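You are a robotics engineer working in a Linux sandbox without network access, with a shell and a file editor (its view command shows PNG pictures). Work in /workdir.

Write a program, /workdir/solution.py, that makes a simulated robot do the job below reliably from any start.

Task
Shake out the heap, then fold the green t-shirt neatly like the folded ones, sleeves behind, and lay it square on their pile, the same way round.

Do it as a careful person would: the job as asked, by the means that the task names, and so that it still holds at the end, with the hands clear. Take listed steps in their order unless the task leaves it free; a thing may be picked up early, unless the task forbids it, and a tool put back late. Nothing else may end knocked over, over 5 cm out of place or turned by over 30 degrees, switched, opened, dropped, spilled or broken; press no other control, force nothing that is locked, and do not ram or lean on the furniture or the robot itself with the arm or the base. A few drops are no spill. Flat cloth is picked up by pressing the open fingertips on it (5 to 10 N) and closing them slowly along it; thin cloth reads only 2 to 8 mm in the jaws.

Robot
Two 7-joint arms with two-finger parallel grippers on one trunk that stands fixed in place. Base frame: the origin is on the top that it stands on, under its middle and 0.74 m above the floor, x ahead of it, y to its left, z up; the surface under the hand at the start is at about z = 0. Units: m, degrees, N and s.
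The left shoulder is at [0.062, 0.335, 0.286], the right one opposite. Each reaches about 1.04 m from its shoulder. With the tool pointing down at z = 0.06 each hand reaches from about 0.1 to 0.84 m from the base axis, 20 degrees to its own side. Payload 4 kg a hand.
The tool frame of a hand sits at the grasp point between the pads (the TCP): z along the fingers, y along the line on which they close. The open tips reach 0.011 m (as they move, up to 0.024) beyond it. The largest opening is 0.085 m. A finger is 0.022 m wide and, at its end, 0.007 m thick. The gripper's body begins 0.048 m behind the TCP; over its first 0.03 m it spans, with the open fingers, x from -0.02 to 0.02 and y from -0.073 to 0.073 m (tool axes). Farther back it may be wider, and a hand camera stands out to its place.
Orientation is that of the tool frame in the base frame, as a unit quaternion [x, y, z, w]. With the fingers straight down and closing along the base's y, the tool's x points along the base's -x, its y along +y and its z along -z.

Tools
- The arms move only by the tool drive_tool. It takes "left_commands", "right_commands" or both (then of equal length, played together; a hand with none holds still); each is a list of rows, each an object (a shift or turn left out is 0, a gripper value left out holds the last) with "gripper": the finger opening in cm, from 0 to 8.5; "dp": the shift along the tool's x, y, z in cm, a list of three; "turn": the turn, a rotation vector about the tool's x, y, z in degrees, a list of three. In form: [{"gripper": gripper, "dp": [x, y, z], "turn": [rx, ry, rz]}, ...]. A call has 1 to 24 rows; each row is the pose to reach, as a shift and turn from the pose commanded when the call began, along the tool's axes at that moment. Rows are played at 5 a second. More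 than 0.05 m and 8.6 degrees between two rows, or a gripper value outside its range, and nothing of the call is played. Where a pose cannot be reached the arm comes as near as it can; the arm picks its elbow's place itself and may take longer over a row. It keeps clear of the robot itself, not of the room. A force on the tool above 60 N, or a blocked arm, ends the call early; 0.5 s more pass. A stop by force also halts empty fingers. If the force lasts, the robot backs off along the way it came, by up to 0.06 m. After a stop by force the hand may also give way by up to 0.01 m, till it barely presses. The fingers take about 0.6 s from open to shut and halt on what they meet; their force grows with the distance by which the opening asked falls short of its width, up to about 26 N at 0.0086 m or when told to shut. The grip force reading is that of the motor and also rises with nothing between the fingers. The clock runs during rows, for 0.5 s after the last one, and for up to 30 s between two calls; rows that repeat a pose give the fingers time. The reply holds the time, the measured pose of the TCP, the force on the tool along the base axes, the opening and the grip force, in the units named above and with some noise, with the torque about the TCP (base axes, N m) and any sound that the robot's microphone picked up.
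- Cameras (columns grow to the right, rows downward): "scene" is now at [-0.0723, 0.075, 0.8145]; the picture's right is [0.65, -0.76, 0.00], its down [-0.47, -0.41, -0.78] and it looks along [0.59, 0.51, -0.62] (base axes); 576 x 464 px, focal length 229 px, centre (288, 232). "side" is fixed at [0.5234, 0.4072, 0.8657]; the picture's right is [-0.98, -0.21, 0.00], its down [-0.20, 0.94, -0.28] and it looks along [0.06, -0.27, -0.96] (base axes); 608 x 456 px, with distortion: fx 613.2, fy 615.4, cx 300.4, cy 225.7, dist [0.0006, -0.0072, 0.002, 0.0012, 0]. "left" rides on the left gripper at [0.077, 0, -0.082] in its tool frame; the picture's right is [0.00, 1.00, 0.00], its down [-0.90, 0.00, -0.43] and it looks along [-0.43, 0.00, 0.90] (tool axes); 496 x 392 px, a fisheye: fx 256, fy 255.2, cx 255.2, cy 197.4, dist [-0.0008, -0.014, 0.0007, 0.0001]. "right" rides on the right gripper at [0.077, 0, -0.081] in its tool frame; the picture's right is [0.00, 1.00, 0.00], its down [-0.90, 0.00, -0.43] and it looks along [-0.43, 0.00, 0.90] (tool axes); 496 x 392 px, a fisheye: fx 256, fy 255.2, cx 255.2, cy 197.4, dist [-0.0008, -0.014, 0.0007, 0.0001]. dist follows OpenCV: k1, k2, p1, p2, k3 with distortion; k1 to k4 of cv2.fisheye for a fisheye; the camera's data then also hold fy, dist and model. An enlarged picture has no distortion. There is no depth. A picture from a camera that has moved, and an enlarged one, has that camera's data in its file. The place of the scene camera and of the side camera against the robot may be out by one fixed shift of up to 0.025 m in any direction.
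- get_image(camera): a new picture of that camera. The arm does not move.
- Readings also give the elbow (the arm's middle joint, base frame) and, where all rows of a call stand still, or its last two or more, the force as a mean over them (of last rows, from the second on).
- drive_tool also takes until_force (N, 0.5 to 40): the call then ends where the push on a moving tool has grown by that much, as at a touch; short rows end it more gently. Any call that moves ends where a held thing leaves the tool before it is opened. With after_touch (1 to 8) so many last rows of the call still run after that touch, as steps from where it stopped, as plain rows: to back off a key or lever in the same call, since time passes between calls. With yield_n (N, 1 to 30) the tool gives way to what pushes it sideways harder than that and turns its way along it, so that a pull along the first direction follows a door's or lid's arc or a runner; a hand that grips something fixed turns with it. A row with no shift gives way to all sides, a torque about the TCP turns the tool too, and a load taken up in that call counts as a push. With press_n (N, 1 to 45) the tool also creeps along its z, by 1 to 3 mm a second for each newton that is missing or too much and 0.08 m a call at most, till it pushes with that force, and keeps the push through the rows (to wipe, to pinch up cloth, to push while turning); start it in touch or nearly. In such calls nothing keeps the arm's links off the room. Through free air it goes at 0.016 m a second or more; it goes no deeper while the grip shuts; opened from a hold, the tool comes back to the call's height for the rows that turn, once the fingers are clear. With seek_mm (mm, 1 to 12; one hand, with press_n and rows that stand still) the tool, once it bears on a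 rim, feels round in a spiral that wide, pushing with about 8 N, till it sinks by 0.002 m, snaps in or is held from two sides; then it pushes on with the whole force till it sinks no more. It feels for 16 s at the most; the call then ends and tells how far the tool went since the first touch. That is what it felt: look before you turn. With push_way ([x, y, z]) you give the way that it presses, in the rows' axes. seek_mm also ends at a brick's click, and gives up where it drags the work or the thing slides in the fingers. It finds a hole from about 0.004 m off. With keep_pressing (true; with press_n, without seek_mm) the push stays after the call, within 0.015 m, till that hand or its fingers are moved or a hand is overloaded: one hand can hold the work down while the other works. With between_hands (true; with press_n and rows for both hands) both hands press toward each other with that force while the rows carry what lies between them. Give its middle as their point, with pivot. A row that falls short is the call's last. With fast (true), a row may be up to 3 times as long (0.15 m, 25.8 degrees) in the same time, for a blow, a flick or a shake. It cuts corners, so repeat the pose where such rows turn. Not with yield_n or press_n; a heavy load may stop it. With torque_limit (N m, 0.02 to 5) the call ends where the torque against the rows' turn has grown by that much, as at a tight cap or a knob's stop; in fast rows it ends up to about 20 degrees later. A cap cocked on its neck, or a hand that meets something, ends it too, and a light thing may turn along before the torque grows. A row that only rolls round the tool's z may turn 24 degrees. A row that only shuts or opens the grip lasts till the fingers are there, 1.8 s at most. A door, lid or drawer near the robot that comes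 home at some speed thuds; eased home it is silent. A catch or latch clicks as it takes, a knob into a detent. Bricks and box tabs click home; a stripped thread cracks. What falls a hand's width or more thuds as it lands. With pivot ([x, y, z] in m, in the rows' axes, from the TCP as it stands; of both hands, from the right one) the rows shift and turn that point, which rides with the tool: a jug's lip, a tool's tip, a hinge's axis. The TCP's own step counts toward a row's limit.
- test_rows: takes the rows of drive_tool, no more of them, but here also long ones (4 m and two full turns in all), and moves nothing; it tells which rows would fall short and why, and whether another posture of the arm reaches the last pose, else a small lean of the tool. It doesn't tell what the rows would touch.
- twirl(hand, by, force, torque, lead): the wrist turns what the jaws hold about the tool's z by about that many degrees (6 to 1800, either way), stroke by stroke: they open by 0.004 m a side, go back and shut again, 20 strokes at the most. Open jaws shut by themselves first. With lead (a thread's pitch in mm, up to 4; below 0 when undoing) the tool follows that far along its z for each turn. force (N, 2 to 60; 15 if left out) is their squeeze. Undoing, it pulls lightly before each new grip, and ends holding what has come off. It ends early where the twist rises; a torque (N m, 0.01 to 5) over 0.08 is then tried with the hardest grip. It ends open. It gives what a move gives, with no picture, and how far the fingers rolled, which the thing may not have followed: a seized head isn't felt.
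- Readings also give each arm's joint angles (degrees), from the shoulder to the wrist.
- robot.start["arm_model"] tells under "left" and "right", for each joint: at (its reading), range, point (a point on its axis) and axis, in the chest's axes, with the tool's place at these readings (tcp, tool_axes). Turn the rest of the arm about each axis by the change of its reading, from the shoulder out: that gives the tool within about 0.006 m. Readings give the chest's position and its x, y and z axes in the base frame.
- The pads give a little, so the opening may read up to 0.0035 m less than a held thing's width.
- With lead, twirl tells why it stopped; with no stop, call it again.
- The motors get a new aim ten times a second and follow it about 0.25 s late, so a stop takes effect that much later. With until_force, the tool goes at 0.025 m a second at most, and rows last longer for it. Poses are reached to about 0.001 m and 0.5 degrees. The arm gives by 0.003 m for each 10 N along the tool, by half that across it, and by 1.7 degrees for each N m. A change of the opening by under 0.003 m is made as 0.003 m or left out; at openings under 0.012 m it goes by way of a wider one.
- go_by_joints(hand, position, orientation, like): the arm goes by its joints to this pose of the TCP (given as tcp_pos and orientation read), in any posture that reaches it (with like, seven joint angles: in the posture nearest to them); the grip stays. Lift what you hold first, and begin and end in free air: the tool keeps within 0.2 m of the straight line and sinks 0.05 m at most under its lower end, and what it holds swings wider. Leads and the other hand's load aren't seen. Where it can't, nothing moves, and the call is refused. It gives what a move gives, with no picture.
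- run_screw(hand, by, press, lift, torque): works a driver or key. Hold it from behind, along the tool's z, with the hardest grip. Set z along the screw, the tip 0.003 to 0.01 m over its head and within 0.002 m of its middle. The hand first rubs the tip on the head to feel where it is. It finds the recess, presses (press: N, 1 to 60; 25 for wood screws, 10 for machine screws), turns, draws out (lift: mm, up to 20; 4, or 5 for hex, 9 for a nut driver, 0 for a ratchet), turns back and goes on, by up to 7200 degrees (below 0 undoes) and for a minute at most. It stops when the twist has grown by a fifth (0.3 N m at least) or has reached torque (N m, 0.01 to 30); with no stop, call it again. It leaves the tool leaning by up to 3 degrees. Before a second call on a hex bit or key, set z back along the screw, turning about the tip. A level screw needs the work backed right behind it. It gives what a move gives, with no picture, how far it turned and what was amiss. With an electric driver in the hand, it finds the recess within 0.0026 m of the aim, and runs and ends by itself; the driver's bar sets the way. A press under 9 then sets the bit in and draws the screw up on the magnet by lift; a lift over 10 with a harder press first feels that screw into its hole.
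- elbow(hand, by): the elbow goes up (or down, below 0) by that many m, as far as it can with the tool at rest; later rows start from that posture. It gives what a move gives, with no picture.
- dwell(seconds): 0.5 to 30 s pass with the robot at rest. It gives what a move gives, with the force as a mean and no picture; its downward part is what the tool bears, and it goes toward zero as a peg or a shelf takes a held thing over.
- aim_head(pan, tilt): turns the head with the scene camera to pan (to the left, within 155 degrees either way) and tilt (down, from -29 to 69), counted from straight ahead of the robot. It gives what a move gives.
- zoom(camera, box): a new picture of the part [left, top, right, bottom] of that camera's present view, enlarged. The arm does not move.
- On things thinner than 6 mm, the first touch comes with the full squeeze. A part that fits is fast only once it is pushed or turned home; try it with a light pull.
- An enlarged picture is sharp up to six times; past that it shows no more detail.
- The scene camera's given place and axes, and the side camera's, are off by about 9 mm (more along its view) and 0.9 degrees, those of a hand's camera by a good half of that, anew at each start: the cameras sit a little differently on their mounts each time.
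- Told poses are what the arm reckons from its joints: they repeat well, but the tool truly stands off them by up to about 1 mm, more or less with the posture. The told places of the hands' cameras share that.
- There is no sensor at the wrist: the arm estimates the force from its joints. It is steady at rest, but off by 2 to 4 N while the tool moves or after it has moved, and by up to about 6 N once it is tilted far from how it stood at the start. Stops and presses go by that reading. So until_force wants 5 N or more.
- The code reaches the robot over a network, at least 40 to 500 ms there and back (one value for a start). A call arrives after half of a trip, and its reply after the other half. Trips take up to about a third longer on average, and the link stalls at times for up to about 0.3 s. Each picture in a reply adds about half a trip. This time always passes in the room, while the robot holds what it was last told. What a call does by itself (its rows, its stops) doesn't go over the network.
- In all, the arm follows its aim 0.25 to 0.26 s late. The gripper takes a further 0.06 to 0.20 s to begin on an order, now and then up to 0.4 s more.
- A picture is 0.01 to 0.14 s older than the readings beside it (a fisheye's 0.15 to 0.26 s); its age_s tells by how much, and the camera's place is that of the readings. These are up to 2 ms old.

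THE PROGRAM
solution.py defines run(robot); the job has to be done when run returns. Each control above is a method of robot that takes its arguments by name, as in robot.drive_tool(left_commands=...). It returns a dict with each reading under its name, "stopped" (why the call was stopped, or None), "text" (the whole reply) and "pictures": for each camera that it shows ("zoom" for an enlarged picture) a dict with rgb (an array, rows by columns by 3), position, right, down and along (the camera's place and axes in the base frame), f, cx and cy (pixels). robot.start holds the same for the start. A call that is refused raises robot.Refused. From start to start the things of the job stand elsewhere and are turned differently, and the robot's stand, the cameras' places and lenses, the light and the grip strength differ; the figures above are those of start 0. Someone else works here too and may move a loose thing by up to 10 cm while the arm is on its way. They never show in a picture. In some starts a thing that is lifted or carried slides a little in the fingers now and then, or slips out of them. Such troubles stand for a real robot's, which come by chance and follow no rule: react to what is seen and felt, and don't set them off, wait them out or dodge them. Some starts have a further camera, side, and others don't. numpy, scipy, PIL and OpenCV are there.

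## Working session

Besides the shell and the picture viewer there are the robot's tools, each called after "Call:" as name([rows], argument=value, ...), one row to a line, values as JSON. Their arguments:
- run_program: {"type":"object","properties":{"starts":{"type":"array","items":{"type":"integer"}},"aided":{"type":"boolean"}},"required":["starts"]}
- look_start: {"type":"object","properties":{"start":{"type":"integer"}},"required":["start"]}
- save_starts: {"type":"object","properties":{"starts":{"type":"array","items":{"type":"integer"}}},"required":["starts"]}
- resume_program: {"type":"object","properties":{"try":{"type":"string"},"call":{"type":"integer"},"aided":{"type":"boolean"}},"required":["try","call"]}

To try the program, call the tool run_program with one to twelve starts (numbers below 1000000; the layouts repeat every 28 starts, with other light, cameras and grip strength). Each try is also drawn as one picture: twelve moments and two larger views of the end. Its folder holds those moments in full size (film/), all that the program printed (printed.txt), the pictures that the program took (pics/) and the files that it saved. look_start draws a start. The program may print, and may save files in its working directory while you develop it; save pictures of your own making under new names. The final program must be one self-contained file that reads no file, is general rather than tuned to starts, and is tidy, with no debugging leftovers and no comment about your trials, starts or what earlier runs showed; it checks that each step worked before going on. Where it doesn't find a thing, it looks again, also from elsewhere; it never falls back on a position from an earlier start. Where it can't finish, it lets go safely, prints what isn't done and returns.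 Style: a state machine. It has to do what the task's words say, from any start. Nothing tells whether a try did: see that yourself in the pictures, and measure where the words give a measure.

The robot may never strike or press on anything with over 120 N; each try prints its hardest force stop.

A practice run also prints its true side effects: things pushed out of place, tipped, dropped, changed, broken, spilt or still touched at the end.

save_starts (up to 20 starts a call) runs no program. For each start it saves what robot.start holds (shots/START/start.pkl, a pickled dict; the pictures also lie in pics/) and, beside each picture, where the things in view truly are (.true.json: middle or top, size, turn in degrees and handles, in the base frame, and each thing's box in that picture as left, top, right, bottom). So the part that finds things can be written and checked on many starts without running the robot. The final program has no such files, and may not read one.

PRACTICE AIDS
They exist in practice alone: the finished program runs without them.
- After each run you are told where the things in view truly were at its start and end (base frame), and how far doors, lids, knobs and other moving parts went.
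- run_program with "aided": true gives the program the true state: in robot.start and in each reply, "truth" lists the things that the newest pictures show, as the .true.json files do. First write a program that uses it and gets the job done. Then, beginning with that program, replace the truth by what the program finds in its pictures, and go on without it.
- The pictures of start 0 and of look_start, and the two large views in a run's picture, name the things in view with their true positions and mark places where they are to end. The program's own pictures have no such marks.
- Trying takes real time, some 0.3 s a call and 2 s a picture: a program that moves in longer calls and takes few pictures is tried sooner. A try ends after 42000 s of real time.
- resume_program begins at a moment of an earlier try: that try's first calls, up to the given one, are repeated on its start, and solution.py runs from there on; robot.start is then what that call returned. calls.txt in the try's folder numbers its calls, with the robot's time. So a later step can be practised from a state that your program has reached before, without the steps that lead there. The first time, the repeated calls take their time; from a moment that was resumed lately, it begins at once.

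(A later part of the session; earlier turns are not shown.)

```bash
cd /workdir && cat src/a_vis.py src/b_cloth.py
```

```text
"""Shake out the green t-shirt, fold it like the ones on the pile and lay it on them.

The shirt is shaken out by two tips of the heap, spread face down by its hem and folded: both sides in,
then the hem up. Both hands turn it over onto the pile, whose tray is drawn within their reach for that
and then put back. Lengths are in m, angles in degrees, places in the base frame.
"""
import collections
import functools
import itertools
import math
import json, os, re, time  #DBG

import cv2
import numpy as np
from scipy.ndimage import gaussian_filter1d, map_coordinates
from scipy.optimize import least_squares
from scipy.spatial import cKDTree
from scipy.spatial.transform import Rotation as Rot


def log(*a):  #DBG
    with open('debug.txt', 'a') as f, np.printoptions(precision=3, suppress=True, linewidth=200, legacy='1.25'): print(*[round(float(x), 3) if isinstance(x, (float, np.floating)) else x for x in a], file=f)  #DBG
#DBG
#DBG
class Failed(Exception):
    """A step did not do what it should."""


# ---------------------------------------------------------------- Geometry

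def norm(v):
    return np.linalg.norm(v, axis=-1)


def unit(deg):
    a = np.radians(deg)
    return np.stack([np.cos(a), np.sin(a)], -1)


def angle_of(v):
    v = np.asarray(v)
    return np.degrees(np.arctan2(v[..., 1], v[..., 0]))


def wrap(deg):
    return (deg + 180.0) % 360.0 - 180.0


def turned(points, deg):
    points = np.asarray(points, float)
    return points[..., :1] * unit(deg) + points[..., 1:] * unit(deg + 90)


def trace(corners, step=0.01):
    """Evenly spaced points along a broken line."""
    corners = np.asarray(corners, float)
    run = np.append(0, norm(np.diff(corners, axis=0)).cumsum())
    at = np.linspace(0, run[-1], int(run[-1] / step) + 1)
    return np.column_stack([np.interp(at, run, corners[:, k]) for k in (0, 1)])


def mirrored(half):
    half = np.asarray(half, float)
    return np.vstack([half[::-1] * [-1, 1], half])


def rectangle(size):
    return np.array([[1, 1], [-1, 1], [-1, -1], [1, -1], [1, 1]]) * np.array(size) / 2


class Frame:
    """Axes on the table, or many such: y runs in the direction `up`, x to the right of it."""

    def __init__(self, origin, up):
        self.origin, self.up = np.asarray(origin, float), up * 1.0

    def world(self, local):
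        return self.origin + turned(local, self.up - 90)

    def local(self, world):
        return turned(np.asarray(world) - self.origin, 90 - self.up)

    def moved(self, x=0.0, y=0.0, turn=0.0):
        return Frame(self.world((x, y)), self.up + turn)

    def picked(self, which):
        return Frame(self.origin[which], self.up[which])

    def offset_to(self, other):
        return (*self.local(other.origin), wrap(other.up - self.up))

    def toward(self, other, share):
        return Frame(self.origin + share * (other.origin - self.origin), self.up + share * wrap(other.up - self.up))


class Grid:
    """A top-down raster: columns run along x, rows along y."""

    def __init__(self, low, high, res):
        self.low, self.res = np.array(low, float), res
        self.cols, self.rows = np.rint((np.array(high) - self.low) / res).astype(int) + 1
        self.xy = self.world(np.stack(np.meshgrid(np.arange(self.cols), np.arange(self.rows)), -1))

    @classmethod
    def around(cls, centre, half, res):
        return cls(np.array(centre) - half, np.array(centre) + half, res)

    def world(self, cells):
        return self.low + np.asarray(cells) * self.res

    def cells(self, xy):
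        return (np.asarray(xy) - self.low) / self.res

    def read(self, image, xy):
        c = np.rint(self.cells(xy)).astype(int)
        return image[np.clip(c[..., 1], 0, self.rows - 1), np.clip(c[..., 0], 0, self.cols - 1)]

    def fill(self, polygon):
        mask = np.zeros((self.rows, self.cols), np.uint8)
        return cv2.fillPoly(mask, [np.rint(self.cells(polygon) * 16).astype(np.int32)], 1, shift=4)

    def depth(self, mask):
        """Distance to the mask's edge, above zero inside."""
        mask = mask.astype(np.uint8)
        inner = cv2.distanceTransform(mask, cv2.DIST_L2, 5)
        outer = cv2.distanceTransform(1 - mask, cv2.DIST_L2, 5)
        return np.where(mask > 0, inner - 0.5, 0.5 - outer) * self.res


ROOM = Grid((-0.3, -1.0), (1.1, 1.0), 0.01)


# ---------------------------------------------------------------- Pictures

class View:
    """A picture with its camera; `fix` is a shift and a turn of the camera in its own axes."""

    def __init__(self, pic, fix=None):
        self.pic, self.rgb = pic, np.asarray(pic['rgb'])
        self.axes = Rot.from_matrix(np.array([pic['right'], pic['down'], pic['along']], float).T).as_matrix()
        self.at = np.array(pic['position'], float)
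        if fix is not None:
            self.at = self.at + self.axes @ fix[:3]
            self.axes = self.axes @ Rot.from_rotvec(fix[3:]).as_matrix()
        self.focal = np.array([pic['f'], pic.get('fy', pic['f'])], float)
        self.centre = np.array([pic['cx'], pic['cy']], float) - 0.5
        self.fisheye = pic.get('model') == 'fisheye'

    def bend(self, theta):
        return np.polyval([*self.pic['dist'][::-1], 1.0], theta * theta)

    def pixels(self, xy, z):
        xy = np.asarray(xy, float)
        d = (np.concatenate([xy, np.full_like(xy[..., :1], z)], -1) - self.at) @ self.axes
        if self.fisheye:
            r = np.maximum(norm(d[..., :2]), 1e-9)
            theta = np.minimum(np.arctan2(r, d[..., 2]), 1.3)
            scale = theta * self.bend(theta) / r
        else:
            scale = 1 / np.maximum(d[..., 2], 1e-3)
        return self.centre + self.focal * d[..., :2] * scale[..., None]

    def rays(self, pixels):
        """Unit rays through the pixels, in the camera's own axes."""
        q = (np.asarray(pixels, float) - self.centre) / self.focal
        r = np.maximum(norm(q), 1e-9)[..., None]
        theta = r if self.fisheye else np.arctan(r)
        for _ in range(5 if self.fisheye else 0):
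            theta = r / self.bend(theta)
        return np.concatenate([q / r * np.sin(theta), np.cos(theta)], -1)

    def on_plane(self, pixels, z):
        d = self.rays(pixels) @ self.axes.T
        return self.at[:2] + d[..., :2] * (z - self.at[2]) / np.minimum(d[..., 2:], -1e-6)

    def top_down(self, xy, z=0.0):
        """The picture's colours at a raster of places at height z, and where it has anything to show."""
        uv = self.pixels(xy, z).astype(np.float32)
        seen = ((uv > 1) & (uv < np.array(self.rgb.shape[1::-1]) - 2)).all(-1)
        if self.fisheye:
            seen &= norm((uv - self.centre) / self.focal) < 1.0
        return cv2.remap(self.rgb, uv[..., 0], uv[..., 1], cv2.INTER_LINEAR, borderMode=cv2.BORDER_REPLICATE), seen


def log_colour(rgb, blur=1.0):
    return np.log(cv2.GaussianBlur(rgb.astype(np.float32), (0, 0), blur) + 8.0)


def green_mask(rgb, blur=0.8):
    c = log_colour(rgb, blur)
    return (c[..., 1] - c[..., 0] > 0.07) & (c[..., 1] - c[..., 2] > 0.03) & (rgb[..., 1] > 22)


def warm_mask(rgb):
    c = log_colour(rgb)
    return (c[..., 0] - c[..., 2] > 0.25) & (c[..., 0] > c[..., 1]) & (rgb[..., 0] > 40)


def yellowness(rgb):
    c = log_colour(rgb)
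    return c[..., 1] - 0.5 * (c[..., 0] + c[..., 2])


def opened(mask, size):
    return cv2.morphologyEx(mask.astype(np.uint8), cv2.MORPH_OPEN, np.ones((size, size)))


def blobs(mask):
    count, labels, stats, _ = cv2.connectedComponentsWithStats(mask.astype(np.uint8))
    return [labels == i for i in sorted(range(1, count), key=lambda i: -stats[i, cv2.CC_STAT_AREA])[:4]]


def rim_of(mask):
    contours, _ = cv2.findContours(mask.astype(np.uint8), cv2.RETR_EXTERNAL, cv2.CHAIN_APPROX_NONE)
    return max(contours, key=cv2.contourArea)[:, 0].astype(float) if contours else np.zeros((0, 2))


def camera_fix(pics, z):
    """The shift and turn of a hand's camera under which its pictures of the lying shirt agree."""
    rims = [gaussian_filter1d(rim_of(green_mask(np.asarray(p['rgb']))), 2, axis=0, mode='wrap') for p in pics]
    usual = np.array([0.003] * 3 + [0.005] * 3)

    def misfit(fix, slack):
        curves = [View(p, fix * usual).on_plane(rim, z) for p, rim in zip(pics, rims)]
        gaps = []
        for curve, other in zip(curves, curves[1:] + curves[:1]):
            near = cKDTree(other).query(curve[::8])[1]
            along = np.roll(other, -2, 0)[near] - np.roll(other, 2, 0)[near]
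            gap = curve[::8] - other[near]
            gaps.append((gap[:, 0] * along[:, 1] - gap[:, 1] * along[:, 0]) / (norm(along) + 1e-9))
        gaps = np.concatenate(gaps)
        return np.append(np.arctan(gaps / slack) * slack / 0.001 * math.sqrt(20 / len(gaps)), fix)

    fix = np.zeros(6)
    for slack in (0.01, 0.002):
        fix = least_squares(misfit, fix, args=(slack,), max_nfev=25).x
    log('FIX', fix, 'rms', norm(misfit(fix, 0.002)[:-6]) / math.sqrt(20), 'before', norm(misfit(0 * fix, 0.002)[:-6]) / math.sqrt(20))  #DBG
    return fix * usual * (np.abs(fix).max() < 4.5)
from a_vis import *  #CUT
# ---------------------------------------------------------------- The things on the table

BODY_WIDTH = 0.322
PILE_SIZE, PILE_TOP = (0.188, 0.228), 0.048
TRAY_SIZE, TRAY_TOP = (0.25, 0.30), 0.014
HEM_LINE = trace(mirrored([(0, 0), (BODY_WIDTH / 2, 0.004), (BODY_WIDTH / 2 - 0.004, 0.2)]))
NECK_LINE = trace(mirrored([(0, -0.011), (0.03, -0.008), (0.052, 0), (0.064, -0.014), (0.09, -0.025)]), 0.004)
PILE_LINE = trace(mirrored([(0, -0.113), (0.084, -0.108), (0.091, 0.02), (0.09, 0.089), (0.064, 0.098),
                            (0.051, 0.111), (0.03, 0.102), (0, 0.099)]), 0.005)


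class Outline:
    """The silhouette of one thing, seen from above."""

    def __init__(self, view, grid, z, mask, seen):
        self.view, self.grid, self.z = view, grid, z
        self.points = grid.world(rim_of(mask))
        mask = grid.fill(self.points) if len(self.points) else np.zeros_like(mask)
        self.field = cv2.GaussianBlur(grid.depth(mask).astype(np.float32), (0, 0), 1.0)
        self.area = mask.sum() * grid.res ** 2
        self.centre = grid.xy[mask > 0].mean(0) if self.area else grid.xy.mean((0, 1))
        inside = cv2.erode(seen.astype(np.uint8), np.ones((5, 5)), borderValue=0)
        self.whole = self.area > 0.008 and (grid.read(inside, self.points) == 0).sum() < 8

    @classmethod
    def of_shirt(cls, view, centre, z):
        grid = Grid.around(centre, 0.44, 0.002)
        rgb, seen = view.top_down(grid.xy, z)
        return cls(view, grid, z, opened(green_mask(rgb, 0.6) & seen, 3), seen)

    def depth(self, xy):
        cells = self.grid.cells(xy)
        return map_coordinates(self.field, [cells[..., 1], cells[..., 0]], order=1, mode='nearest')

    def match(self, frame, line, slack):
        """The share of a line that runs along the outline."""
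        return float(np.mean(np.exp(-0.5 * (self.depth(frame.world(line)) / slack) ** 2)))

    def settle(self, frame, line, slack):
        """Move the frame till the line lies on the outline."""
        def moved(p):
            return frame.moved(p[0], p[1], p[2] * 300)
        return moved(least_squares(lambda p: self.depth(moved(p).world(line)), np.zeros(3),
                                   loss='cauchy', f_scale=slack, x_scale=0.01, max_nfev=30).x)

    def seek(self, line, foot, slack):
        """The frame in which the line fits best; `foot` is the y at which its lower edge runs."""
        smooth = gaussian_filter1d(self.points, 12, axis=0, mode='wrap')
        along = angle_of(np.roll(smooth, -1, 0) - np.roll(smooth, 1, 0))
        frames = [Frame(p, a - 90).moved(0, -foot) for p, a in zip(self.points[::4], along[::4])]
        frames.sort(key=lambda f: -self.match(f, line, 2 * slack))
        return max((self.settle(f, line, slack) for f in frames[:16]), key=lambda f: self.match(f, line, slack))

    def ends(self, frame, axis, sign, steps):
        """Where the outline ends along one axis of the frame, at these values of the other."""
        local = frame.local(self.points)
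        near = np.abs(local[:, 1 - axis] - np.asarray(steps)[:, None]) < 0.003
        return sign * np.where(near, sign * local[:, axis], -0.5).max(1)

    def side(self, frame, sign, low, high):
        return float(np.median(self.ends(frame, 0, sign, np.linspace(low, high, 9))))

    def foot(self, frame, x, half=0.006):
        return float(np.median(self.ends(frame, 1, -1, np.linspace(x - half, x + half, 9))))

    def centred(self, frame, low, high):
        """The frame moved onto the middle line between the two sides."""
        steps = np.linspace(low, high, 15)
        slope, shift = np.polyfit(steps, (self.ends(frame, 0, -1, steps) + self.ends(frame, 0, 1, steps)) / 2, 1)
        return frame.moved(shift, 0, -math.degrees(math.atan(slope)))

    def tips(self):
        """Pairs of far-apart corners that stick out, the best first; a corner is (point, inward direction)."""
        points = self.points[::2]
        ring = 0.035 * unit(np.arange(0, 360, 10))
        inside = self.depth(points[:, None] + ring) > 0
        sharp, inward = 1 - inside.mean(1), angle_of((inside[..., None] * ring).sum(1))
        picks = []
        for k in np.argsort(-sharp - 0.3 * norm(points - self.centre)):
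            if (sharp[k] > 0.56 or len(picks) < 3) and all(norm(points[k] - points[j]) > 0.04 for j in picks):
                picks.append(k)
        pairs = sorted(itertools.combinations(picks, 2),
                       key=lambda p: -norm(points[p[0]] - points[p[1]]) - 0.3 * (sharp[p[0]] + sharp[p[1]]))
        return [[(points[k], inward[k]) for k in pair] for pair in pairs]

    def still_at(self, view, place):
        """Whether a new picture shows the cloth round this place where it was."""
        xy = Grid.around(place, 0.04, 0.002).xy
        rgb, seen = view.top_down(xy, self.z)
        depth = self.depth(xy)
        wrong = seen & ((green_mask(rgb) & (depth < -0.02)) | (warm_mask(rgb) & (depth > 0.015)))
        log('still', wrong.mean(), seen.mean())  #DBG
        return wrong.mean() < 0.12


class Shirt:
    """What an outline tells of the unfolded shirt: its hem and, if it lies open, its neck and which face is up."""

    def __init__(self, outline):
        self.hem = outline.seek(HEM_LINE, 0.0, 0.008)
        hem_fit = outline.match(self.hem, HEM_LINE, 0.01)
        width = outline.side(self.hem, 1, 0.015, 0.04) - outline.side(self.hem, -1, 0.015, 0.04)
        top = np.median(outline.ends(self.hem, 1, 1, np.linspace(-0.06, 0.06, 25)))
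        necks = [outline.settle(self.hem.moved(x, top + 0.008), NECK_LINE, 0.003) for x in np.linspace(-0.04, 0.04, 5)]
        neck = max(necks, key=lambda f: outline.match(f, NECK_LINE, 0.003))
        neck_fit = outline.match(neck, NECK_LINE, 0.005)
        self.axis = Frame(self.hem.origin, angle_of(neck.origin - self.hem.origin))
        self.length = norm(neck.origin - self.hem.origin)
        skew = abs(wrap(self.axis.up - self.hem.up))
        self.shows_hem = hem_fit > 0.72 and abs(width - BODY_WIDTH) < 0.035
        self.lies_open = self.shows_hem and self.length > 0.385 and neck_fit > 0.7
        self.smooth = self.lies_open and hem_fit > 0.85 and self.length > 0.41 and skew < 4
        self.face_up = collar_mark(outline.view, neck) > 1.6 if self.lies_open else None
        log('SHIRT hem', hem_fit, 'width', width, 'neck', neck_fit, 'len', self.length, 'skew', skew, 'mark', collar_mark(outline.view, neck), 'at', self.axis.origin, self.axis.up)  #DBG


def collar_mark(view, neck):
    """How plainly the two deep arcs of a front neckband show below the neck, against the cloth's grain."""
    local = Grid((-0.09, -0.1), (0.09, 0.0), 0.001)
    grey = np.log(view.top_down(neck.world(local.xy), 0.003)[0].astype(np.float32).sum(2) + 20)
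    dark = cv2.GaussianBlur(grey, (0, 0), 4.0) - cv2.GaussianBlur(grey, (0, 0), 1.0)
    dark = np.clip(dark / (1.48 * np.median(np.abs(dark[:60])) + 1e-4), -3, 3)
    arc, deep = unit(np.linspace(205, 335, 60)), np.arange(0.036, 0.0661, 0.001)[:, None, None]
    best = 0.0
    for shift, wide in itertools.product(np.arange(-0.012, 0.0121, 0.002), np.arange(0.036, 0.0581, 0.002)):
        inner = arc * np.dstack([np.full_like(deep, wide), deep]) + [shift, 0]
        best = max(best, (local.read(dark, inner).mean(1) + local.read(dark, inner + 0.0135 * arc).mean(1)).max())
    return float(best)


class Pack:
    """What an outline tells of the folded shirt, whose collar points roughly in the direction `up`."""

    def __init__(self, outline, up):
        frame = outline.centred(outline.centred(Frame(outline.centre, up), -0.06, 0.05), -0.08, 0.06)
        self.fold = frame.moved(0, outline.foot(frame, 0.0, 0.06))
        local = self.fold.local(outline.points)
        self.width = outline.side(frame, 1, -0.08, 0.06) - outline.side(frame, -1, -0.08, 0.06)
        self.length = local[:, 1].max()
        self.middle = self.fold.moved(0, self.length / 2)
        self.stray = max(np.abs(local[:, 0]).max() - self.width / 2, -local[:, 1].min())
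        self.misfit = max(abs(self.width - PILE_SIZE[0]), abs(self.length - PILE_SIZE[1]))
        self.filled = outline.area / (self.width * self.length)
        log('PACK', self.fold.origin, self.fold.up, 'size', self.width, self.length, 'stray', self.stray, 'filled', self.filled)  #DBG


def find_tray(view):
    """The best dark frame round something lighter: its score and, roughly, its axes."""
    rgb, seen = view.top_down(ROOM.xy, TRAY_TOP)
    shade = yellowness(rgb) + 0.3 * log_colour(rgb).mean(-1)
    shade = np.where(seen, shade, np.median(shade[seen])).astype(np.float32)
    kernel, (a, b) = Grid.around((0, 0), 0.21, ROOM.res), np.array(TRAY_SIZE) / 2 - 0.012

    def mean(up, centre, size):
        patch = kernel.fill(turned(rectangle(size) + centre, up - 90)).astype(np.float32)
        return cv2.filter2D(shade, -1, patch / patch.sum())

    found = []
    for up in range(0, 180, 6):
        sides = [mean(up, (s * a, 0), (0.01, 2 * b)) for s in (-1, 1)] + [mean(up, (0, s * b), (2 * a, 0.01)) for s in (-1, 1)]
        score = mean(up, (0, 0), (0.15, 0.19)) - 0.5 * (np.max(sides, 0) + np.mean(sides, 0))
        score[~seen | (norm(ROOM.xy) > 1.0) | (norm(ROOM.xy) < 0.25)] = -1
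        found.append((float(score.max()), Frame(ROOM.xy.reshape(-1, 2)[score.argmax()], up)))
    return max(found, key=lambda f: f[0])


def fit_tray(view):
    """The share of the tray's rim that shows as a step from dark to light, and the tray's exact axes."""
    frame = find_tray(view)[1]
    grid = Grid.around(frame.origin, 0.26, 0.001)
    light = log_colour(view.top_down(grid.xy, TRAY_TOP - 0.002)[0], 1.5).mean(-1)
    rim = trace(rectangle(TRAY_SIZE), 0.008)
    rim = rim[np.abs(rim / TRAY_SIZE).min(1) < 0.4]
    outward = np.trunc(rim / TRAY_SIZE * 2.01)

    def steps(f, scale):
        return grid.read(light, f.world(scale * rim + 0.003 * outward)) - grid.read(light, f.world(scale * rim - 0.003 * outward))

    for count, step in ((6, 0.003), (4, 0.001)):
        near = np.arange(-count, count + 1) * step
        frame, scale = max(((frame.moved(x, y, 400 * t), scale) for x, y, t in itertools.product(near, near, near)
                            for scale in (1.0, 0.98, 1.02)), key=lambda f: np.clip(steps(*f), 0, 0.7).mean())
    return float((steps(frame, scale) > 0.15).mean()), frame


def find_pile(view, centre):
    """How well the outline of the pile's top shirt fits, and its axes, y toward the collar."""
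    grid, z = Grid.around(centre, 0.2, 0.002), PILE_TOP - 0.008
    rgb, seen = view.top_down(grid.xy, z)
    tint = np.where(green_mask(rgb), 0, yellowness(rgb))
    middle = np.median(tint[norm(grid.xy - centre) < 0.05])
    found = [(0.0, None)]
    for share in (0.8, 0.65, 0.5, 0.35):
        for blob in blobs(opened((tint > share * middle) & seen, 3)):
            outline = Outline(view, grid, z, blob, seen)
            if 0.028 < outline.area < 0.048:
                frame = outline.seek(PILE_LINE, -0.113, 0.003)
                found.append((outline.match(frame, PILE_LINE, 0.004), frame))
    return max(found, key=lambda f: f[0])


def find_table(views, known, along):
    """The table as a rectangle with blunt corners that holds the robot's foot and the known points."""
    votes = np.zeros((ROOM.rows, ROOM.cols), np.float32)
    inner = ROOM.fill(cv2.convexHull(np.float32([(0, 0), *known]))[:, 0]) > 0
    for view in views:
        rgb, seen = view.top_down(ROOM.xy)
        seen &= warm_mask(rgb)
        if (seen & inner).sum() > 100:
            tint = yellowness(rgb)
            votes += seen * np.clip((tint - np.percentile(tint[seen & inner], 60) + 0.06) / 0.03, -1, 1)
    votes = np.where(inner, 1, np.clip(votes, -1, 1) - 0.1).astype(np.float32)
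    local = Grid((0, -0.9), (1.1, 0.9), 0.01)
    middle, found = local.rows // 2, []
    ahead = along + 90 * round(wrap(angle_of(np.mean(known, 0)) - along) / 90)
    for deg in np.arange(ahead - 15, ahead + 15.1, 1.0):
        sums = ROOM.read(votes, turned(local.xy, deg)).cumsum(1)
        left, right = sums[middle:].cumsum(0), sums[middle - 1::-1].cumsum(0)
        total = left.max(0) + right.max(0)
        far = int(total.argmax())
        found.append((total[far], deg, far * 0.01, left[:, far].argmax() * 0.01, -0.01 - right[:, far].argmax() * 0.01))
    _, deg, far, left, right = max(found)
    cut = 0.07
    return turned([(-0.3, left), (far - cut, left), (far, left - cut), (far, right + cut), (far - cut, right), (-0.3, right)], deg)


def find_green(views):
    """Where the largest green patch within reach lies, roughly; None if there is none."""
    found = []
    for view in views:
        rgb, seen = view.top_down(ROOM.xy, 0.03)
        near = (norm(ROOM.xy) < 1.0) & (ROOM.xy[..., 0] > -0.1)
        for blob in blobs(green_mask(rgb, 0.5) & seen & near)[:1]:
            if blob.sum() * ROOM.res ** 2 > 0.006:
                found.append(ROOM.xy[blob].mean(0))
    return min(found, key=lambda p: norm(np.array(found) - p).sum()) if found else None
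```

```bash
cd /workdir && ls runs | tail -15 && for s in 56 63 66; do echo == $s; grep -n -A22 "STATE fold_hem" runs/013_start$s/debug.txt | head -34 | cut -c1-230; done
```

```text
012_start45
012_start50
012_start52
013_start56
013_start57
013_start58
013_start60
013_start62
013_start63
013_start66
013_start70
013_start72
013_start73
013_start74
013_start78
== 56
403:STATE fold_hem 458.2
404-headings ((44.739335342705054, True, -62.69929035838106), (122.54770904808156, False, -62.69929035838106))
405-pinch {'left': array([  0.135,   0.052,   0.012, -62.699,  -1.495,  12.758,   0.038]), 'right': array([  0.209,  -0.073,   0.01 , -62.699,   4.03 ,   2.055,   0.038])} 0.011
406-  #153 go_by_joints real 22 clock 463.9  
407-        l 0 [0.1357, 0.0464, 0.193] F [1.0, 0.9, -0.5] w 0.085 0.0 [60, 17, -19, 112, 7, 64, -21]
408-  refused go_by_joints {'hand': 'right', 'position': [0.2077592708628349, -0.07358707201459629, 0.19392524480746537], 'orientation': [0.8533430853886863, -0.5198539975558958, 0.020696044064432567, -0.033601690501447345], 'like
409-  #154 drive_tool real 14 clock 468.5  {'fast': False}
410-        r 13 [0.2199, -0.0908, 0.1978] F [0.1, -2.8, 1.6] w 0.085 0.0 [13, 6, -48, 124, 9, 47, -128]
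411-FAILED fold_hem the right arm fell short
412-STATE inspect_strip 468.5
413-  #155 go_by_joints real 28 clock 477.5  
414-        r 0 [0.4492, -0.5554, 0.3044] F [-1.2, 1.6, 1.7] w 0.085 0.1 [-30, 19, 0, 82, 0, 77, 30]
415-  #156 go_by_joints real 17 clock 482.5  
416-        l 0 [0.3118, 0.0293, 0.4325] F [1.0, -1.3, -2.1] w 0.085 0.1 [74, 12, 25, 71, 1, 98, -98]
417-  #157 zoom real 3 clock None  
418-LOOK inspect_strip call 157 area 0.077 True
419-STRIP shift [ 0.008 -0.     1.844] neck 0.977 edges [[-0.099 -0.098 -0.096 -0.093 -0.093 -0.092 -0.091 -0.091 -0.09  -0.09  -0.088 -0.087]
420- [ 0.083  0.087  0.09   0.09   0.092  0.092  0.092  0.093  0.092  0.094  0.096  0.095]] widths [0.182 0.185 0.186 0.184 0.185 0.184 0.183 0.184 0.183 0.184 0.185 0.182]
421:STATE fold_hem 482.5
422-headings ((44.53997928425173, True, -62.65087567499904), (122.47584170215787, False, -62.65087567499904))
423-pinch {'left': array([  0.135,   0.051,   0.012, -62.651,  -1.505,  12.756,   0.038]), 'right': array([  0.21 ,  -0.073,   0.01 , -62.651,   4.028,   2.058,   0.038])} 0.011
424-  #158 go_by_joints real 21 clock 488.1  
425-        l 0 [0.136, 0.0456, 0.1933] F [1.5, -1.9, 0.2] w 0.085 0.1 [59, 17, -21, 111, 7, 64, -21]
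426-  refused go_by_joints {'hand': 'right', 'position': [0.20782321635857612, -0.07372208985643446, 0.1939252448144924], 'orientation': [0.8535626464604116, -0.5194934156170057, 0.02068152111587672, -0.0336106290094218], 'like': 
427-  #159 drive_tool real 15 clock 492.7  {'fast': False}
428-        r 13 [0.2185, -0.092, 0.1951] F [1.1, -5.0, 4.5] w 0.085 0.1 [9, 7, -52, 125, 10, 47, -128]
429-FAILED fold_hem the right arm fell short
430-STATE inspect_strip 492.7
431-  #160 go_by_joints real 35 clock 501.9  
432-        r 0 [0.4497, -0.5554, 0.3041] F [-2.2, -0.7, 2.0] w 0.085 0.0 [-30, 20, 0, 82, 0, 77, 30]
433-  #161 go_by_joints real 20 clock 506.9  
434-        l 0 [0.3116, 0.0288, 0.4323] F [1.4, -0.5, -0.8] w 0.085 0.0 [74, 12, 26, 70, 1, 98, -97]
435-  #162 zoom real 3 clock None  
436-LOOK inspect_strip call 162 area 0.077 True
== 63
223:STATE fold_hem 228.6
224-headings ((116.84705847252346, False, 57.97534877441396), (44.340522332047726, True, 57.97534877441396))
225-pinch {'left': array([ 0.213,  0.077,  0.01 , 57.975,  3.843, -2.385,  0.038]), 'right': array([  0.126,  -0.047,   0.012,  57.975,  -2.537, -12.586,   0.038])} 0.01
226-  #82 go_by_joints real 19 clock 236.2  
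227-        l 0 [0.2117, 0.0778, 0.1942] F [-0.1, -0.1, 0.8] w 0.085 0.1 [42, 5, -19, 125, 5, 46, -124]
228-  refused go_by_joints {'hand': 'right', 'position': [0.12754709700945413, -0.04148719489064549, 0.193399937550662], 'orientation': [0.8692391908109655, 0.48158273238398264, -0.0724417787660545, 0.08516742168860886], 'like': [
229-  #83 drive_tool real 10 clock 240.1  {'fast': False}
230-        r 14 [0.1376, -0.0633, 0.1963] F [6.5, -11.1, 0.6] w 0.085 0.2 [34, 20, -50, 114, 14, 64, -37]
231-FAILED fold_hem the right arm fell short
232-STATE inspect_strip 240.1
233-  #84 go_by_joints real 12 clock 244.5  
234-        r 0 [0.4496, -0.555, 0.3038] F [-1.4, 0.6, 0.2] w 0.085 0.1 [-31, 20, -1, 82, 0, 77, 29]
235-  #85 go_by_joints real 20 clock 251.7  
236-        l 0 [0.3076, -0.0384, 0.4282] F [0.0, 0.5, -0.3] w 0.085 0.1 [54, 13, -2, 69, 0, 90, 0]
237-  #86 zoom real 2 clock None  
238-LOOK inspect_strip call 86 area 0.08 True
239-STRIP shift [-0.008  0.001 -1.41 ] neck 0.963 edges [[-0.084 -0.087 -0.089 -0.09  -0.091 -0.092 -0.093 -0.092 -0.092 -0.093 -0.094 -0.092]
240- [ 0.1    0.101  0.101  0.1    0.099  0.098  0.097  0.095  0.094  0.094  0.094  0.09 ]] widths [0.185 0.188 0.19  0.19  0.19  0.19  0.19  0.187 0.186 0.186 0.188 0.182]
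241:STATE fold_hem 251.7
242-headings ((116.87252575752498, False, 57.990938602662766), (44.3857510318981, True, 57.990938602662766))
243-pinch {'left': array([ 0.213,  0.077,  0.01 , 57.991,  3.842, -2.387,  0.038]), 'right': array([  0.127,  -0.048,   0.012,  57.991,  -2.531, -12.583,   0.038])} 0.011
244-  #87 go_by_joints real 20 clock 259.3  
245-        l 0 [0.2114, 0.0779, 0.1936] F [1.1, 0.0, 0.4] w 0.085 0.0 [43, 5, -19, 125, 5, 45, -123]
246-  refused go_by_joints {'hand': 'right', 'position': [0.1281802321133752, -0.042448389964954814, 0.19340028436569578], 'orientation': [0.8691768446926893, 0.4817027474858221, -0.0723999502829663, 0.0851605713560872], 'like': [
247-  #88 drive_tool real 14 clock 263.1  {'fast': False}
248-        r 14 [0.1408, -0.0632, 0.1937] F [2.0, -8.3, 0.8] w 0.085 0.1 [34, 20, -49, 114, 15, 64, -37]
249-FAILED fold_hem the right arm fell short
250-STATE inspect_strip 263.1
251-  #89 go_by_joints real 16 clock 267.7  
252-        r 0 [0.4497, -0.5552, 0.3036] F [-1.1, 0.8, 0.0] w 0.085 0.1 [-31, 20, -1, 82, 0, 77, 29]
253-  #90 go_by_joints real 18 clock 274.9  
254-        l 0 [0.3078, -0.0391, 0.4287] F [0.4, 1.1, -1.0] w 0.085 0.1 [54, 13, -1, 69, 0, 90, 0]
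255-  #91 zoom real 2 clock None  
256-LOOK inspect_strip call 91 area 0.08 True
== 66
483:STATE fold_hem 522.0
484-headings ((127.57187382650629, False, 71.24596139812064), (43.47129192653895, True, 71.24596139812064))
485-pinch {'left': array([ 0.181,  0.149,  0.012, 71.246,  8.142,  9.911,  0.038]), 'right': array([  0.13 ,   0.009,   0.012,  71.246,   0.424, -12.819,   0.038])} 0.006
486-  #175 go_by_joints real 19 clock 530.4  
487-        l 0 [0.1774, 0.1445, 0.1935] F [0.1, -2.2, -0.7] w 0.085 0.0 [73, 2, 1, 129, 13, 55, -151]
488-  refused go_by_joints {'hand': 'right', 'position': [0.13008812928090696, 0.014601860813071355, 0.19340112405634224], 'orientation': [0.8077803940001556, 0.5788041576469685, -0.06201930326802428, 0.09289880613703085], 'like':
489-  #176 drive_tool real 9 clock 534.0  {'fast': False}
490-        r 15 [0.1596, -0.041, 0.2053] F [-0.2, -1.5, 0.0] w 0.085 0.0 [37, 22, -48, 109, 19, 68, -30]
491-FAILED fold_hem the right arm fell short
492-STATE inspect_strip 534.0
493-  #177 go_by_joints real 8 clock 537.8  
494-        r 0 [0.4493, -0.5553, 0.304] F [-0.1, -0.4, 0.0] w 0.085 0.0 [-30, 19, 0, 82, 0, 77, 30]
495-  #178 go_by_joints real 25 clock 546.1  
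496-        l 0 [0.3107, 0.0614, 0.4292] F [0.3, 0.8, 0.6] w 0.085 0.0 [30, 3, -18, 81, 1, 88, -1]
497-  #179 zoom real 2 clock None  
498-LOOK inspect_strip call 179 area 0.082 True
499-STRIP shift [-0.012  0.    -1.264] neck 0.939 edges [[-0.079 -0.082 -0.084 -0.086 -0.088 -0.088 -0.09  -0.09  -0.09  -0.092 -0.089 -0.087]
500- [ 0.105  0.105  0.106  0.107  0.106  0.105  0.105  0.101  0.1    0.099  0.101  0.101]] widths [0.184 0.187 0.19  0.192 0.194 0.194 0.194 0.191 0.191 0.191 0.19  0.188]
501:STATE fold_hem 546.1
502-headings ((127.64200952655463, False, 71.26057915039718), (43.5778577952575, True, 71.26057915039718))
503-pinch {'left': array([ 0.181,  0.149,  0.012, 71.261,  8.14 ,  9.913,  0.038]), 'right': array([  0.13 ,   0.009,   0.012,  71.261,   0.428, -12.819,   0.038])} 0.005
504-  #180 go_by_joints real 32 clock 554.6  
505-        l 0 [0.1779, 0.1441, 0.1936] F [-0.4, -1.6, 0.5] w 0.085 0.1 [70, 2, -1, 129, 12, 55, -151]
506-  refused go_by_joints {'hand': 'right', 'position': [0.12979550173923501, 0.01392350166035528, 0.1934011250408426], 'orientation': [0.8077065612693837, 0.5789072026096015, -0.0620073723564121, 0.09290665973204718], 'like': [8
507-  #181 drive_tool real 15 clock 558.0  {'fast': False}
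508-        r 15 [0.1643, -0.041, 0.2064] F [-1.6, -0.4, -0.7] w 0.085 0.1 [37, 21, -47, 109, 18, 68, -29]
509-FAILED fold_hem the right arm fell short
510-STATE inspect_strip 558.0
511-  #182 go_by_joints real 16 clock 561.8  
512-        r 0 [0.4498, -0.5554, 0.3036] F [-0.2, -0.6, -0.5] w 0.085 0.1 [-29, 19, 0, 82, 0, 77, 30]
513-  #183 go_by_joints real 30 clock 570.2  
514-        l 0 [0.3105, 0.0603, 0.4285] F [0.1, 0.2, 1.5] w 0.085 0.1 [39, 2, -7, 82, 0, 88, 0]
515-  #184 zoom real 2 clock None  
516-LOOK inspect_strip call 184 area 0.082 True
```

```bash
cd /workdir && cat dev/new.py dev/res.py dev/ed.py dev/build.py dev/dryall.sh
```

```text
"""Helpers for runs made by the src/ program."""
import sys; sys.path.insert(0,'/workdir/src')
import json, glob, os, re, numpy as np, cv2
import a_vis; a_vis.log = lambda *a: None
from f_job import *
def calls(run): return [json.loads(l) for l in open(run+'/log.jsonl')]
def files(run):
    L=[d for d in calls(run) if d['name'] in ('zoom','get_image')]
    fs=[f for f in sorted(glob.glob(run+'/pics/*.png')) if not os.path.basename(f).startswith('000')]
    assert len(fs)==len(L),(len(fs),len(L))
    return {d['n']:f for d,f in zip(L,fs)}
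def pic(f):
    j=json.load(open(f[:-4]+'.json')); j['rgb']=cv2.imread(f)[:,:,::-1].copy(); return j
def truth(run,n):
    out={}
    for d in calls(run)[:n]:
        t=d['rep'].get('truth'); t=t.get('things') if isinstance(t,dict) else t
        out.update({x['name']:x for x in t or []})
    return out
def nums(l): return [float(x) for x in re.findall(r'-?\d+\.?\d*(?:e-?\d+)?',l)]
def sheet(ims,cols,out):
    ims=list(ims)
    while len(ims)%cols: ims.append(ims[0]*0)
    cv2.imwrite(out,np.vstack([np.hstack(ims[k:k+cols]) for k in range(0,len(ims),cols)])[:,:,::-1])
def looks(run, key='LOOK'):
    F=files(run)
    return [(tag,int(n),F[int(n)]) for tag,n in re.findall(rf'^{key} (.*?) call (\d+)',open(run+'/debug.txt').read(),re.M)]
def tile(f,W,label,crop=True):
    im=cv2.imread(f)[:,:,::-1].copy()
    if crop:
        b=blobs(green_mask(im))
        if b:
            ys,xs=np.nonzero(b[0]); h=int(max(np.ptp(xs),np.ptp(ys))*0.5*1.12+22); cx,cy=(xs.min()+xs.max())//2,(ys.min()+ys.max())//2
            im=cv2.copyMakeBorder(im,400,400,400,400,cv2.BORDER_CONSTANT)[400+cy-h:400+cy+h,400+cx-h:400+cx+h]
    k=W/max(im.shape[:2]); im=cv2.resize(im,None,fx=k,fy=k,interpolation=cv2.INTER_AREA if k<1 else cv2.INTER_CUBIC)[:W,:W]
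    im=cv2.copyMakeBorder(im,0,W-im.shape[0],0,W-im.shape[1],cv2.BORDER_CONSTANT)
    cv2.putText(im,label,(3,14),0,0.5,(0,0,255),2); return im
def upright(f, c, up, half, W, z, label=''):
    u=(np.arange(W)-W/2)*2*half/W; X,Y=np.meshgrid(u,-u); v=View(pic(f))
    uv=v.pixels(Frame(c,up).world(np.dstack([X,Y])),z).astype(np.float32)
    im=cv2.remap(v.rgb,uv[...,0],uv[...,1],cv2.INTER_CUBIC); cv2.putText(im,label,(3,14),0,0.45,(255,255,255),1,cv2.LINE_AA); return im
def runs(n): return sorted(glob.glob(f'/workdir/runs/{n}_start*'),key=lambda r:int(r.split('start')[-1]))
from new import *
# usage: res.py RUN : one line and one picture for each lay on the pile
ims=[]
for run in runs(sys.argv[1]):
    s=run.split('start')[-1]; F=files(run); seen=set(); txt=open(run+'/debug.txt').read().split('\n')
    for k,l in enumerate(txt):
        if l.startswith('TRAY'): tray=nums(l)
        if l.startswith('RESULT'):
            n=int(l.split()[-1]); key=l.split('neat')[0].split('err')[0]; t=truth(run,n).get('green t-shirt',{})
            if key in seen and 'all' not in sys.argv: continue
            seen.add(key); print(l[7:].replace('  ',' '),'top',t.get('top_z'))
            up=min((tray[4]+a for a in (0,180)),key=lambda a:abs(wrap(a-angle_of(np.array(t['top_edge_middle'][:2] if 'top_edge_middle' in t else (0,0))-tray[2:4]))))
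            ims.append(upright(F[n],tray[2:4],up,0.175,300,0.06,f"{s} #{n} lay{l.split()[3]} top {t.get('top_z')}"))
sheet(ims,6,'/workdir/view/a.jpg')
def sub(f, a, b):
    s=open(f).read(); assert s.count(a)==1,(f,a,s.count(a)); open(f,'w').write(s.replace(a,b))
def cut(f, a, b, new):
    s=open(f).read(); i=s.index(a); j=s.index(b,i) if b else len(s); open(f,'w').write(s[:i]+new+s[j:])
A,B,C,D,E,F,G=['/workdir/src/'+n+'.py' for n in ('a_vis','b_cloth','c_rig','d_plan','e_hands','f_job','g_dbg')]
"""python3 dev/build.py [clean] [NAME=value ...]: joins src/ into solution.py"""
import sys, glob, re
clean = 'clean' in sys.argv; out = []
for f in sorted(glob.glob('/workdir/src/?_*.py')):
    if clean and 'dbg' in f: continue
    L = [l for l in open(f).read().split('\n') if not l.endswith('#CUT') and not (clean and l.endswith('#DBG'))]
    out.append('\n'.join(L).strip('\n'))
text = '\n\n\n'.join(out) + '\n'
for a in sys.argv[1:]:
    if '=' in a: k, v = a.split('='); text, n = re.subn(rf'(?m)^{k} = .*$', f'{k} = {v!r}', text); assert n == 1
open(sys.argv[-1] if sys.argv[-1].endswith('.py') and len(sys.argv) > 1 else '/workdir/solution.py', 'w').write(text); compile(text, 'solution', 'exec'); print(text.count('\n'), 'lines')
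#!/bin/bash
# usage: dryall.sh PATTERN starts...
cd /workdir; P="$1"; shift; A=(); B=(); k=0
for s in "$@"; do if (( k++ % 2 )); then B+=($s); else A+=($s); fi; done
export OMP_NUM_THREADS=1 OPENBLAS_NUM_THREADS=1
python3 dev/dry3.py "$P" "${A[@]}" > /tmp/dryA.txt 2>&1 &
python3 dev/dry3.py "$P" "${B[@]}" > /tmp/dryB.txt 2>&1; wait
cat /tmp/dryA.txt /tmp/dryB.txt
python3 - "$@" <<'PY'
import sys, cv2, numpy as np
ims=[cv2.imread(f'/tmp/dry/{s}/plan.png') for s in sys.argv[1:]]
while len(ims)%7: ims.append(ims[0]*0)
cv2.imwrite('/workdir/view/dry.png', np.vstack([np.hstack(ims[k:k+7]) for k in range(0,len(ims),7)]))
PY
```

```bash
cd /workdir && grep -h "refused" runs/013_start*/debug.txt | sed 's/.*like.: //' | cut -c1-330 | head -20; echo; grep -c refused runs/013_start*/debug.txt; for s in 56 58 60 66 70 73 78 62 63 74 57 72; do echo "== $s"; grep -E "^(STATE|FAILED)" runs/013_start$s/debug.txt | awk '{ if ($1=="STATE") printf "%s ", $2; else printf "[%s] ", $0 }' | cut -c1-1100; echo; done
```

```text
[62.80716053507622, 25, 0, 85, 0, 70, -125.50645089345727]} it found no way there; nothing moved
[62.77900775535264, 25, 0, 85, 0, 70, -125.42988343035165]} it found no way there; nothing moved
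[62.70837189384936, 25, 0, 85, 0, 70, -125.41155406377021]} it found no way there; nothing moved
[62.80849794729801, 25, 0, 85, 0, 70, -125.52633896685035]} it found no way there; nothing moved
[62.82427722445323, 25, 0, 85, 0, 70, -125.50620244472555]} it found no way there; nothing moved
[58.46380110969162, 25, 0, 85, 0, 70, -74.79170366709101]} it found no way there; nothing moved
[62.748224740135015, 25, 0, 85, 0, 70, -72.24264371462345]} it found no way there; nothing moved
[59.62649341608746, 25, 0, 85, 0, 70, -68.85643087020165]} it found no way there; nothing moved
[77.15812638501887, 25, 0, 85, 0, 70, -19.182777610604916]} it found no way there; nothing moved
[77.03142148399057, 25, 0, 85, 0, 70, -19.04048288132782]} it found no way there; nothing moved
[77.12596943757919, 25, 0, 85, 0, 70, -19.1003661146938]} it found no way there; nothing moved
[-29.999999999999993, 25, 0, 85, 0, 70, 30.0]} it found no way there; nothing moved
[76.9989946053942, 25, 0, 85, 0, 70, -19.038619756336118]} it found no way there; nothing moved
[76.98154115224692, 25, 0, 85, 0, 70, -19.012985880297663]} it found no way there; nothing moved
[80.67828442540782, 25, 0, 85, 0, 70, -9.432323027287168]} it found no way there; nothing moved
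[80.70516056225004, 25, 0, 85, 0, 70, -9.44458141185288]} it found no way there; nothing moved
[80.72674120101266, 25, 0, 85, 0, 70, -9.447873579234454]} it found no way there; nothing moved
[80.78954960687764, 25, 0, 85, 0, 70, -9.575951167244853]} it found no way there; nothing moved
[80.7718654762386, 25, 0, 85, 0, 70, -9.563784936312459]} it found no way there; nothing moved
[47.60990083830496, 25, 0, 85, 0, 70, -83.88007472162906]} it found no way there; nothing moved

runs/013_start56/debug.txt:5
runs/013_start57/debug.txt:0
runs/013_start58/debug.txt:1
runs/013_start60/debug.txt:2
runs/013_start62/debug.txt:0
runs/013_start63/debug.txt:6
runs/013_start66/debug.txt:5
runs/013_start70/debug.txt:3
runs/013_start72/debug.txt:0
runs/013_start73/debug.txt:2
runs/013_start74/debug.txt:1
runs/013_start78/debug.txt:0
== 56
survey [FAILED survey the green shirt or the pile is not in sight] survey [FAILED survey the green shirt or the pile is not in sight] survey inspect fetch inspect shake_out inspect calibrate inspect spread inspect spread inspect spread inspect fold_side inspect_strip fold_side inspect_strip fold_hem [FAILED fold_hem the right arm fell short] inspect_strip fold_hem [FAILED fold_hem the right arm fell short] inspect_strip fold_hem [FAILED fold_hem the left arm fell short] inspect_strip fold_hem [FAILED fold_hem the left arm fell short] inspect_strip fold_hem [FAILED fold_hem the left arm fell short] inspect_strip fold_hem 

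== 58
survey inspect shake_out inspect calibrate inspect spread inspect fold_side inspect_strip fold_side inspect_strip fold_hem [FAILED fold_hem the right hand holds no cloth] inspect_strip fold_hem inspect_pack draw_pack inspect_pack fetch_tray inspect_pack stack inspect_stack fetch_tray inspect_stack stack [FAILED stack the right arm fell short] inspect_stack [FAILED inspect_stack stopped in row 2 (right hand): the arm was blocked (hand on the other arm); the commanded pose is now the measured one] inspect_stack return_tray inspect_stack 

== 60
survey inspect shake_out inspect calibrate inspect spread inspect fold_side inspect_strip fold_side inspect_strip fold_hem inspect_pack draw_pack inspect_pack fetch_tray inspect_pack stack inspect_stack fetch_tray inspect_stack stack [FAILED stack the right arm fell short] inspect_stack stack [FAILED stack the left arm fell short] inspect_stack return_tray inspect_stack 

== 66
survey inspect fetch inspect shake_out inspect calibrate inspect spread inspect spread inspect spread inspect spread inspect spread inspect fold_side inspect_strip fold_side inspect_strip fold_hem [FAILED fold_hem the right arm fell short] inspect_strip fold_hem [FAILED fold_hem the right arm fell short] inspect_strip fold_hem [FAILED fold_hem the right arm fell short] inspect_strip fold_hem [FAILED fold_hem the right arm fell short] inspect_strip fold_hem [FAILED fold_hem the right arm fell short] inspect_strip fold_hem 

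== 70
survey inspect fetch inspect shake_out inspect calibrate inspect spread inspect fold_side inspect_strip fold_side inspect_strip fold_hem [FAILED fold_hem the right hand holds no cloth] inspect_strip fold_hem inspect_pack draw_pack inspect_pack fetch_tray inspect_pack stack inspect_stack fetch_tray inspect_stack stack [FAILED stack something is in the way of the fingers] inspect_stack return_tray inspect_stack 

== 73
survey inspect fetch inspect shake_out inspect calibrate inspect spread inspect fold_side inspect_strip fold_side inspect_strip fold_hem inspect_pack draw_pack inspect_pack draw_pack inspect_pack fetch_tray inspect_pack stack inspect_stack fetch_tray inspect_stack stack [FAILED stack something is in the way of the fingers] inspect_stack return_tray inspect_stack 

== 78
survey inspect shake_out inspect calibrate inspect spread inspect fold_side inspect_strip fold_side inspect_strip inspect spread [FAILED spread there is no room to spread the shirt] inspect spread [FAILED spread there is no room to spread the shirt] inspect spread [FAILED spread there is no room to spread the shirt] inspect spread [FAILED spread there is no room to spread the shirt] inspect spread inspect shake_out [FAILED shake_out there is no room to shake the shirt out] inspect shake_out [FAILED shake_out there is no room to shake the shirt out] inspect shake_out [FAILED shake_out there is no room to shake the shirt out] inspect shake_out [FAILED shake_out there is no room to shake the shirt out] inspect shake_out [FAILED shake_out there is no room to shake the shirt out] inspect shake_out [FAILED shake_out there is no room to shake the shirt out] inspect shake_out 

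== 62
survey inspect shake_out inspect calibrate inspect spread inspect fold_side inspect_strip fold_side inspect_strip fold_hem inspect_pack fetch_tray inspect_pack stack inspect_stack fetch_tray inspect_stack stack inspect_stack stack inspect_stack return_tray inspect_stack 

== 63
survey inspect shake_out inspect calibrate inspect spread inspect fold_side inspect_strip fold_side inspect_strip fold_hem [FAILED fold_hem the right arm fell short] inspect_strip fold_hem [FAILED fold_hem the right arm fell short] inspect_strip fold_hem [FAILED fold_hem the right arm fell short] inspect_strip [FAILED inspect_strip the right arm fell short] inspect_strip fold_hem [FAILED fold_hem the right arm fell short] inspect_strip fold_hem [FAILED fold_hem the right arm fell short] inspect_strip fold_hem 

== 74
survey inspect shake_out inspect calibrate inspect spread inspect fold_side inspect_strip fold_side inspect_strip fold_hem inspect_pack fetch_tray inspect_pack stack inspect_stack fetch_tray inspect_stack stack inspect_stack stack inspect_stack return_tray inspect_stack 

== 57
survey inspect shake_out [FAILED shake_out stopped in row 4 (left hand): the held thing left the tool; the commanded pose is now the measured one] inspect fetch inspect shake_out inspect shake_out inspect shake_out inspect calibrate inspect spread inspect fold_side inspect_strip fold_side inspect_strip fold_hem inspect_pack fetch_tray inspect_pack stack inspect_stack stack inspect_stack stack inspect_stack return_tray inspect_stack 

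== 72
survey inspect shake_out inspect calibrate inspect spread inspect fold_side inspect_strip fold_side inspect_strip fold_hem inspect_pack draw_pack inspect_pack fetch_tray inspect_pack stack inspect_stack stack inspect_stack stack inspect_stack return_tray inspect_stack 
```

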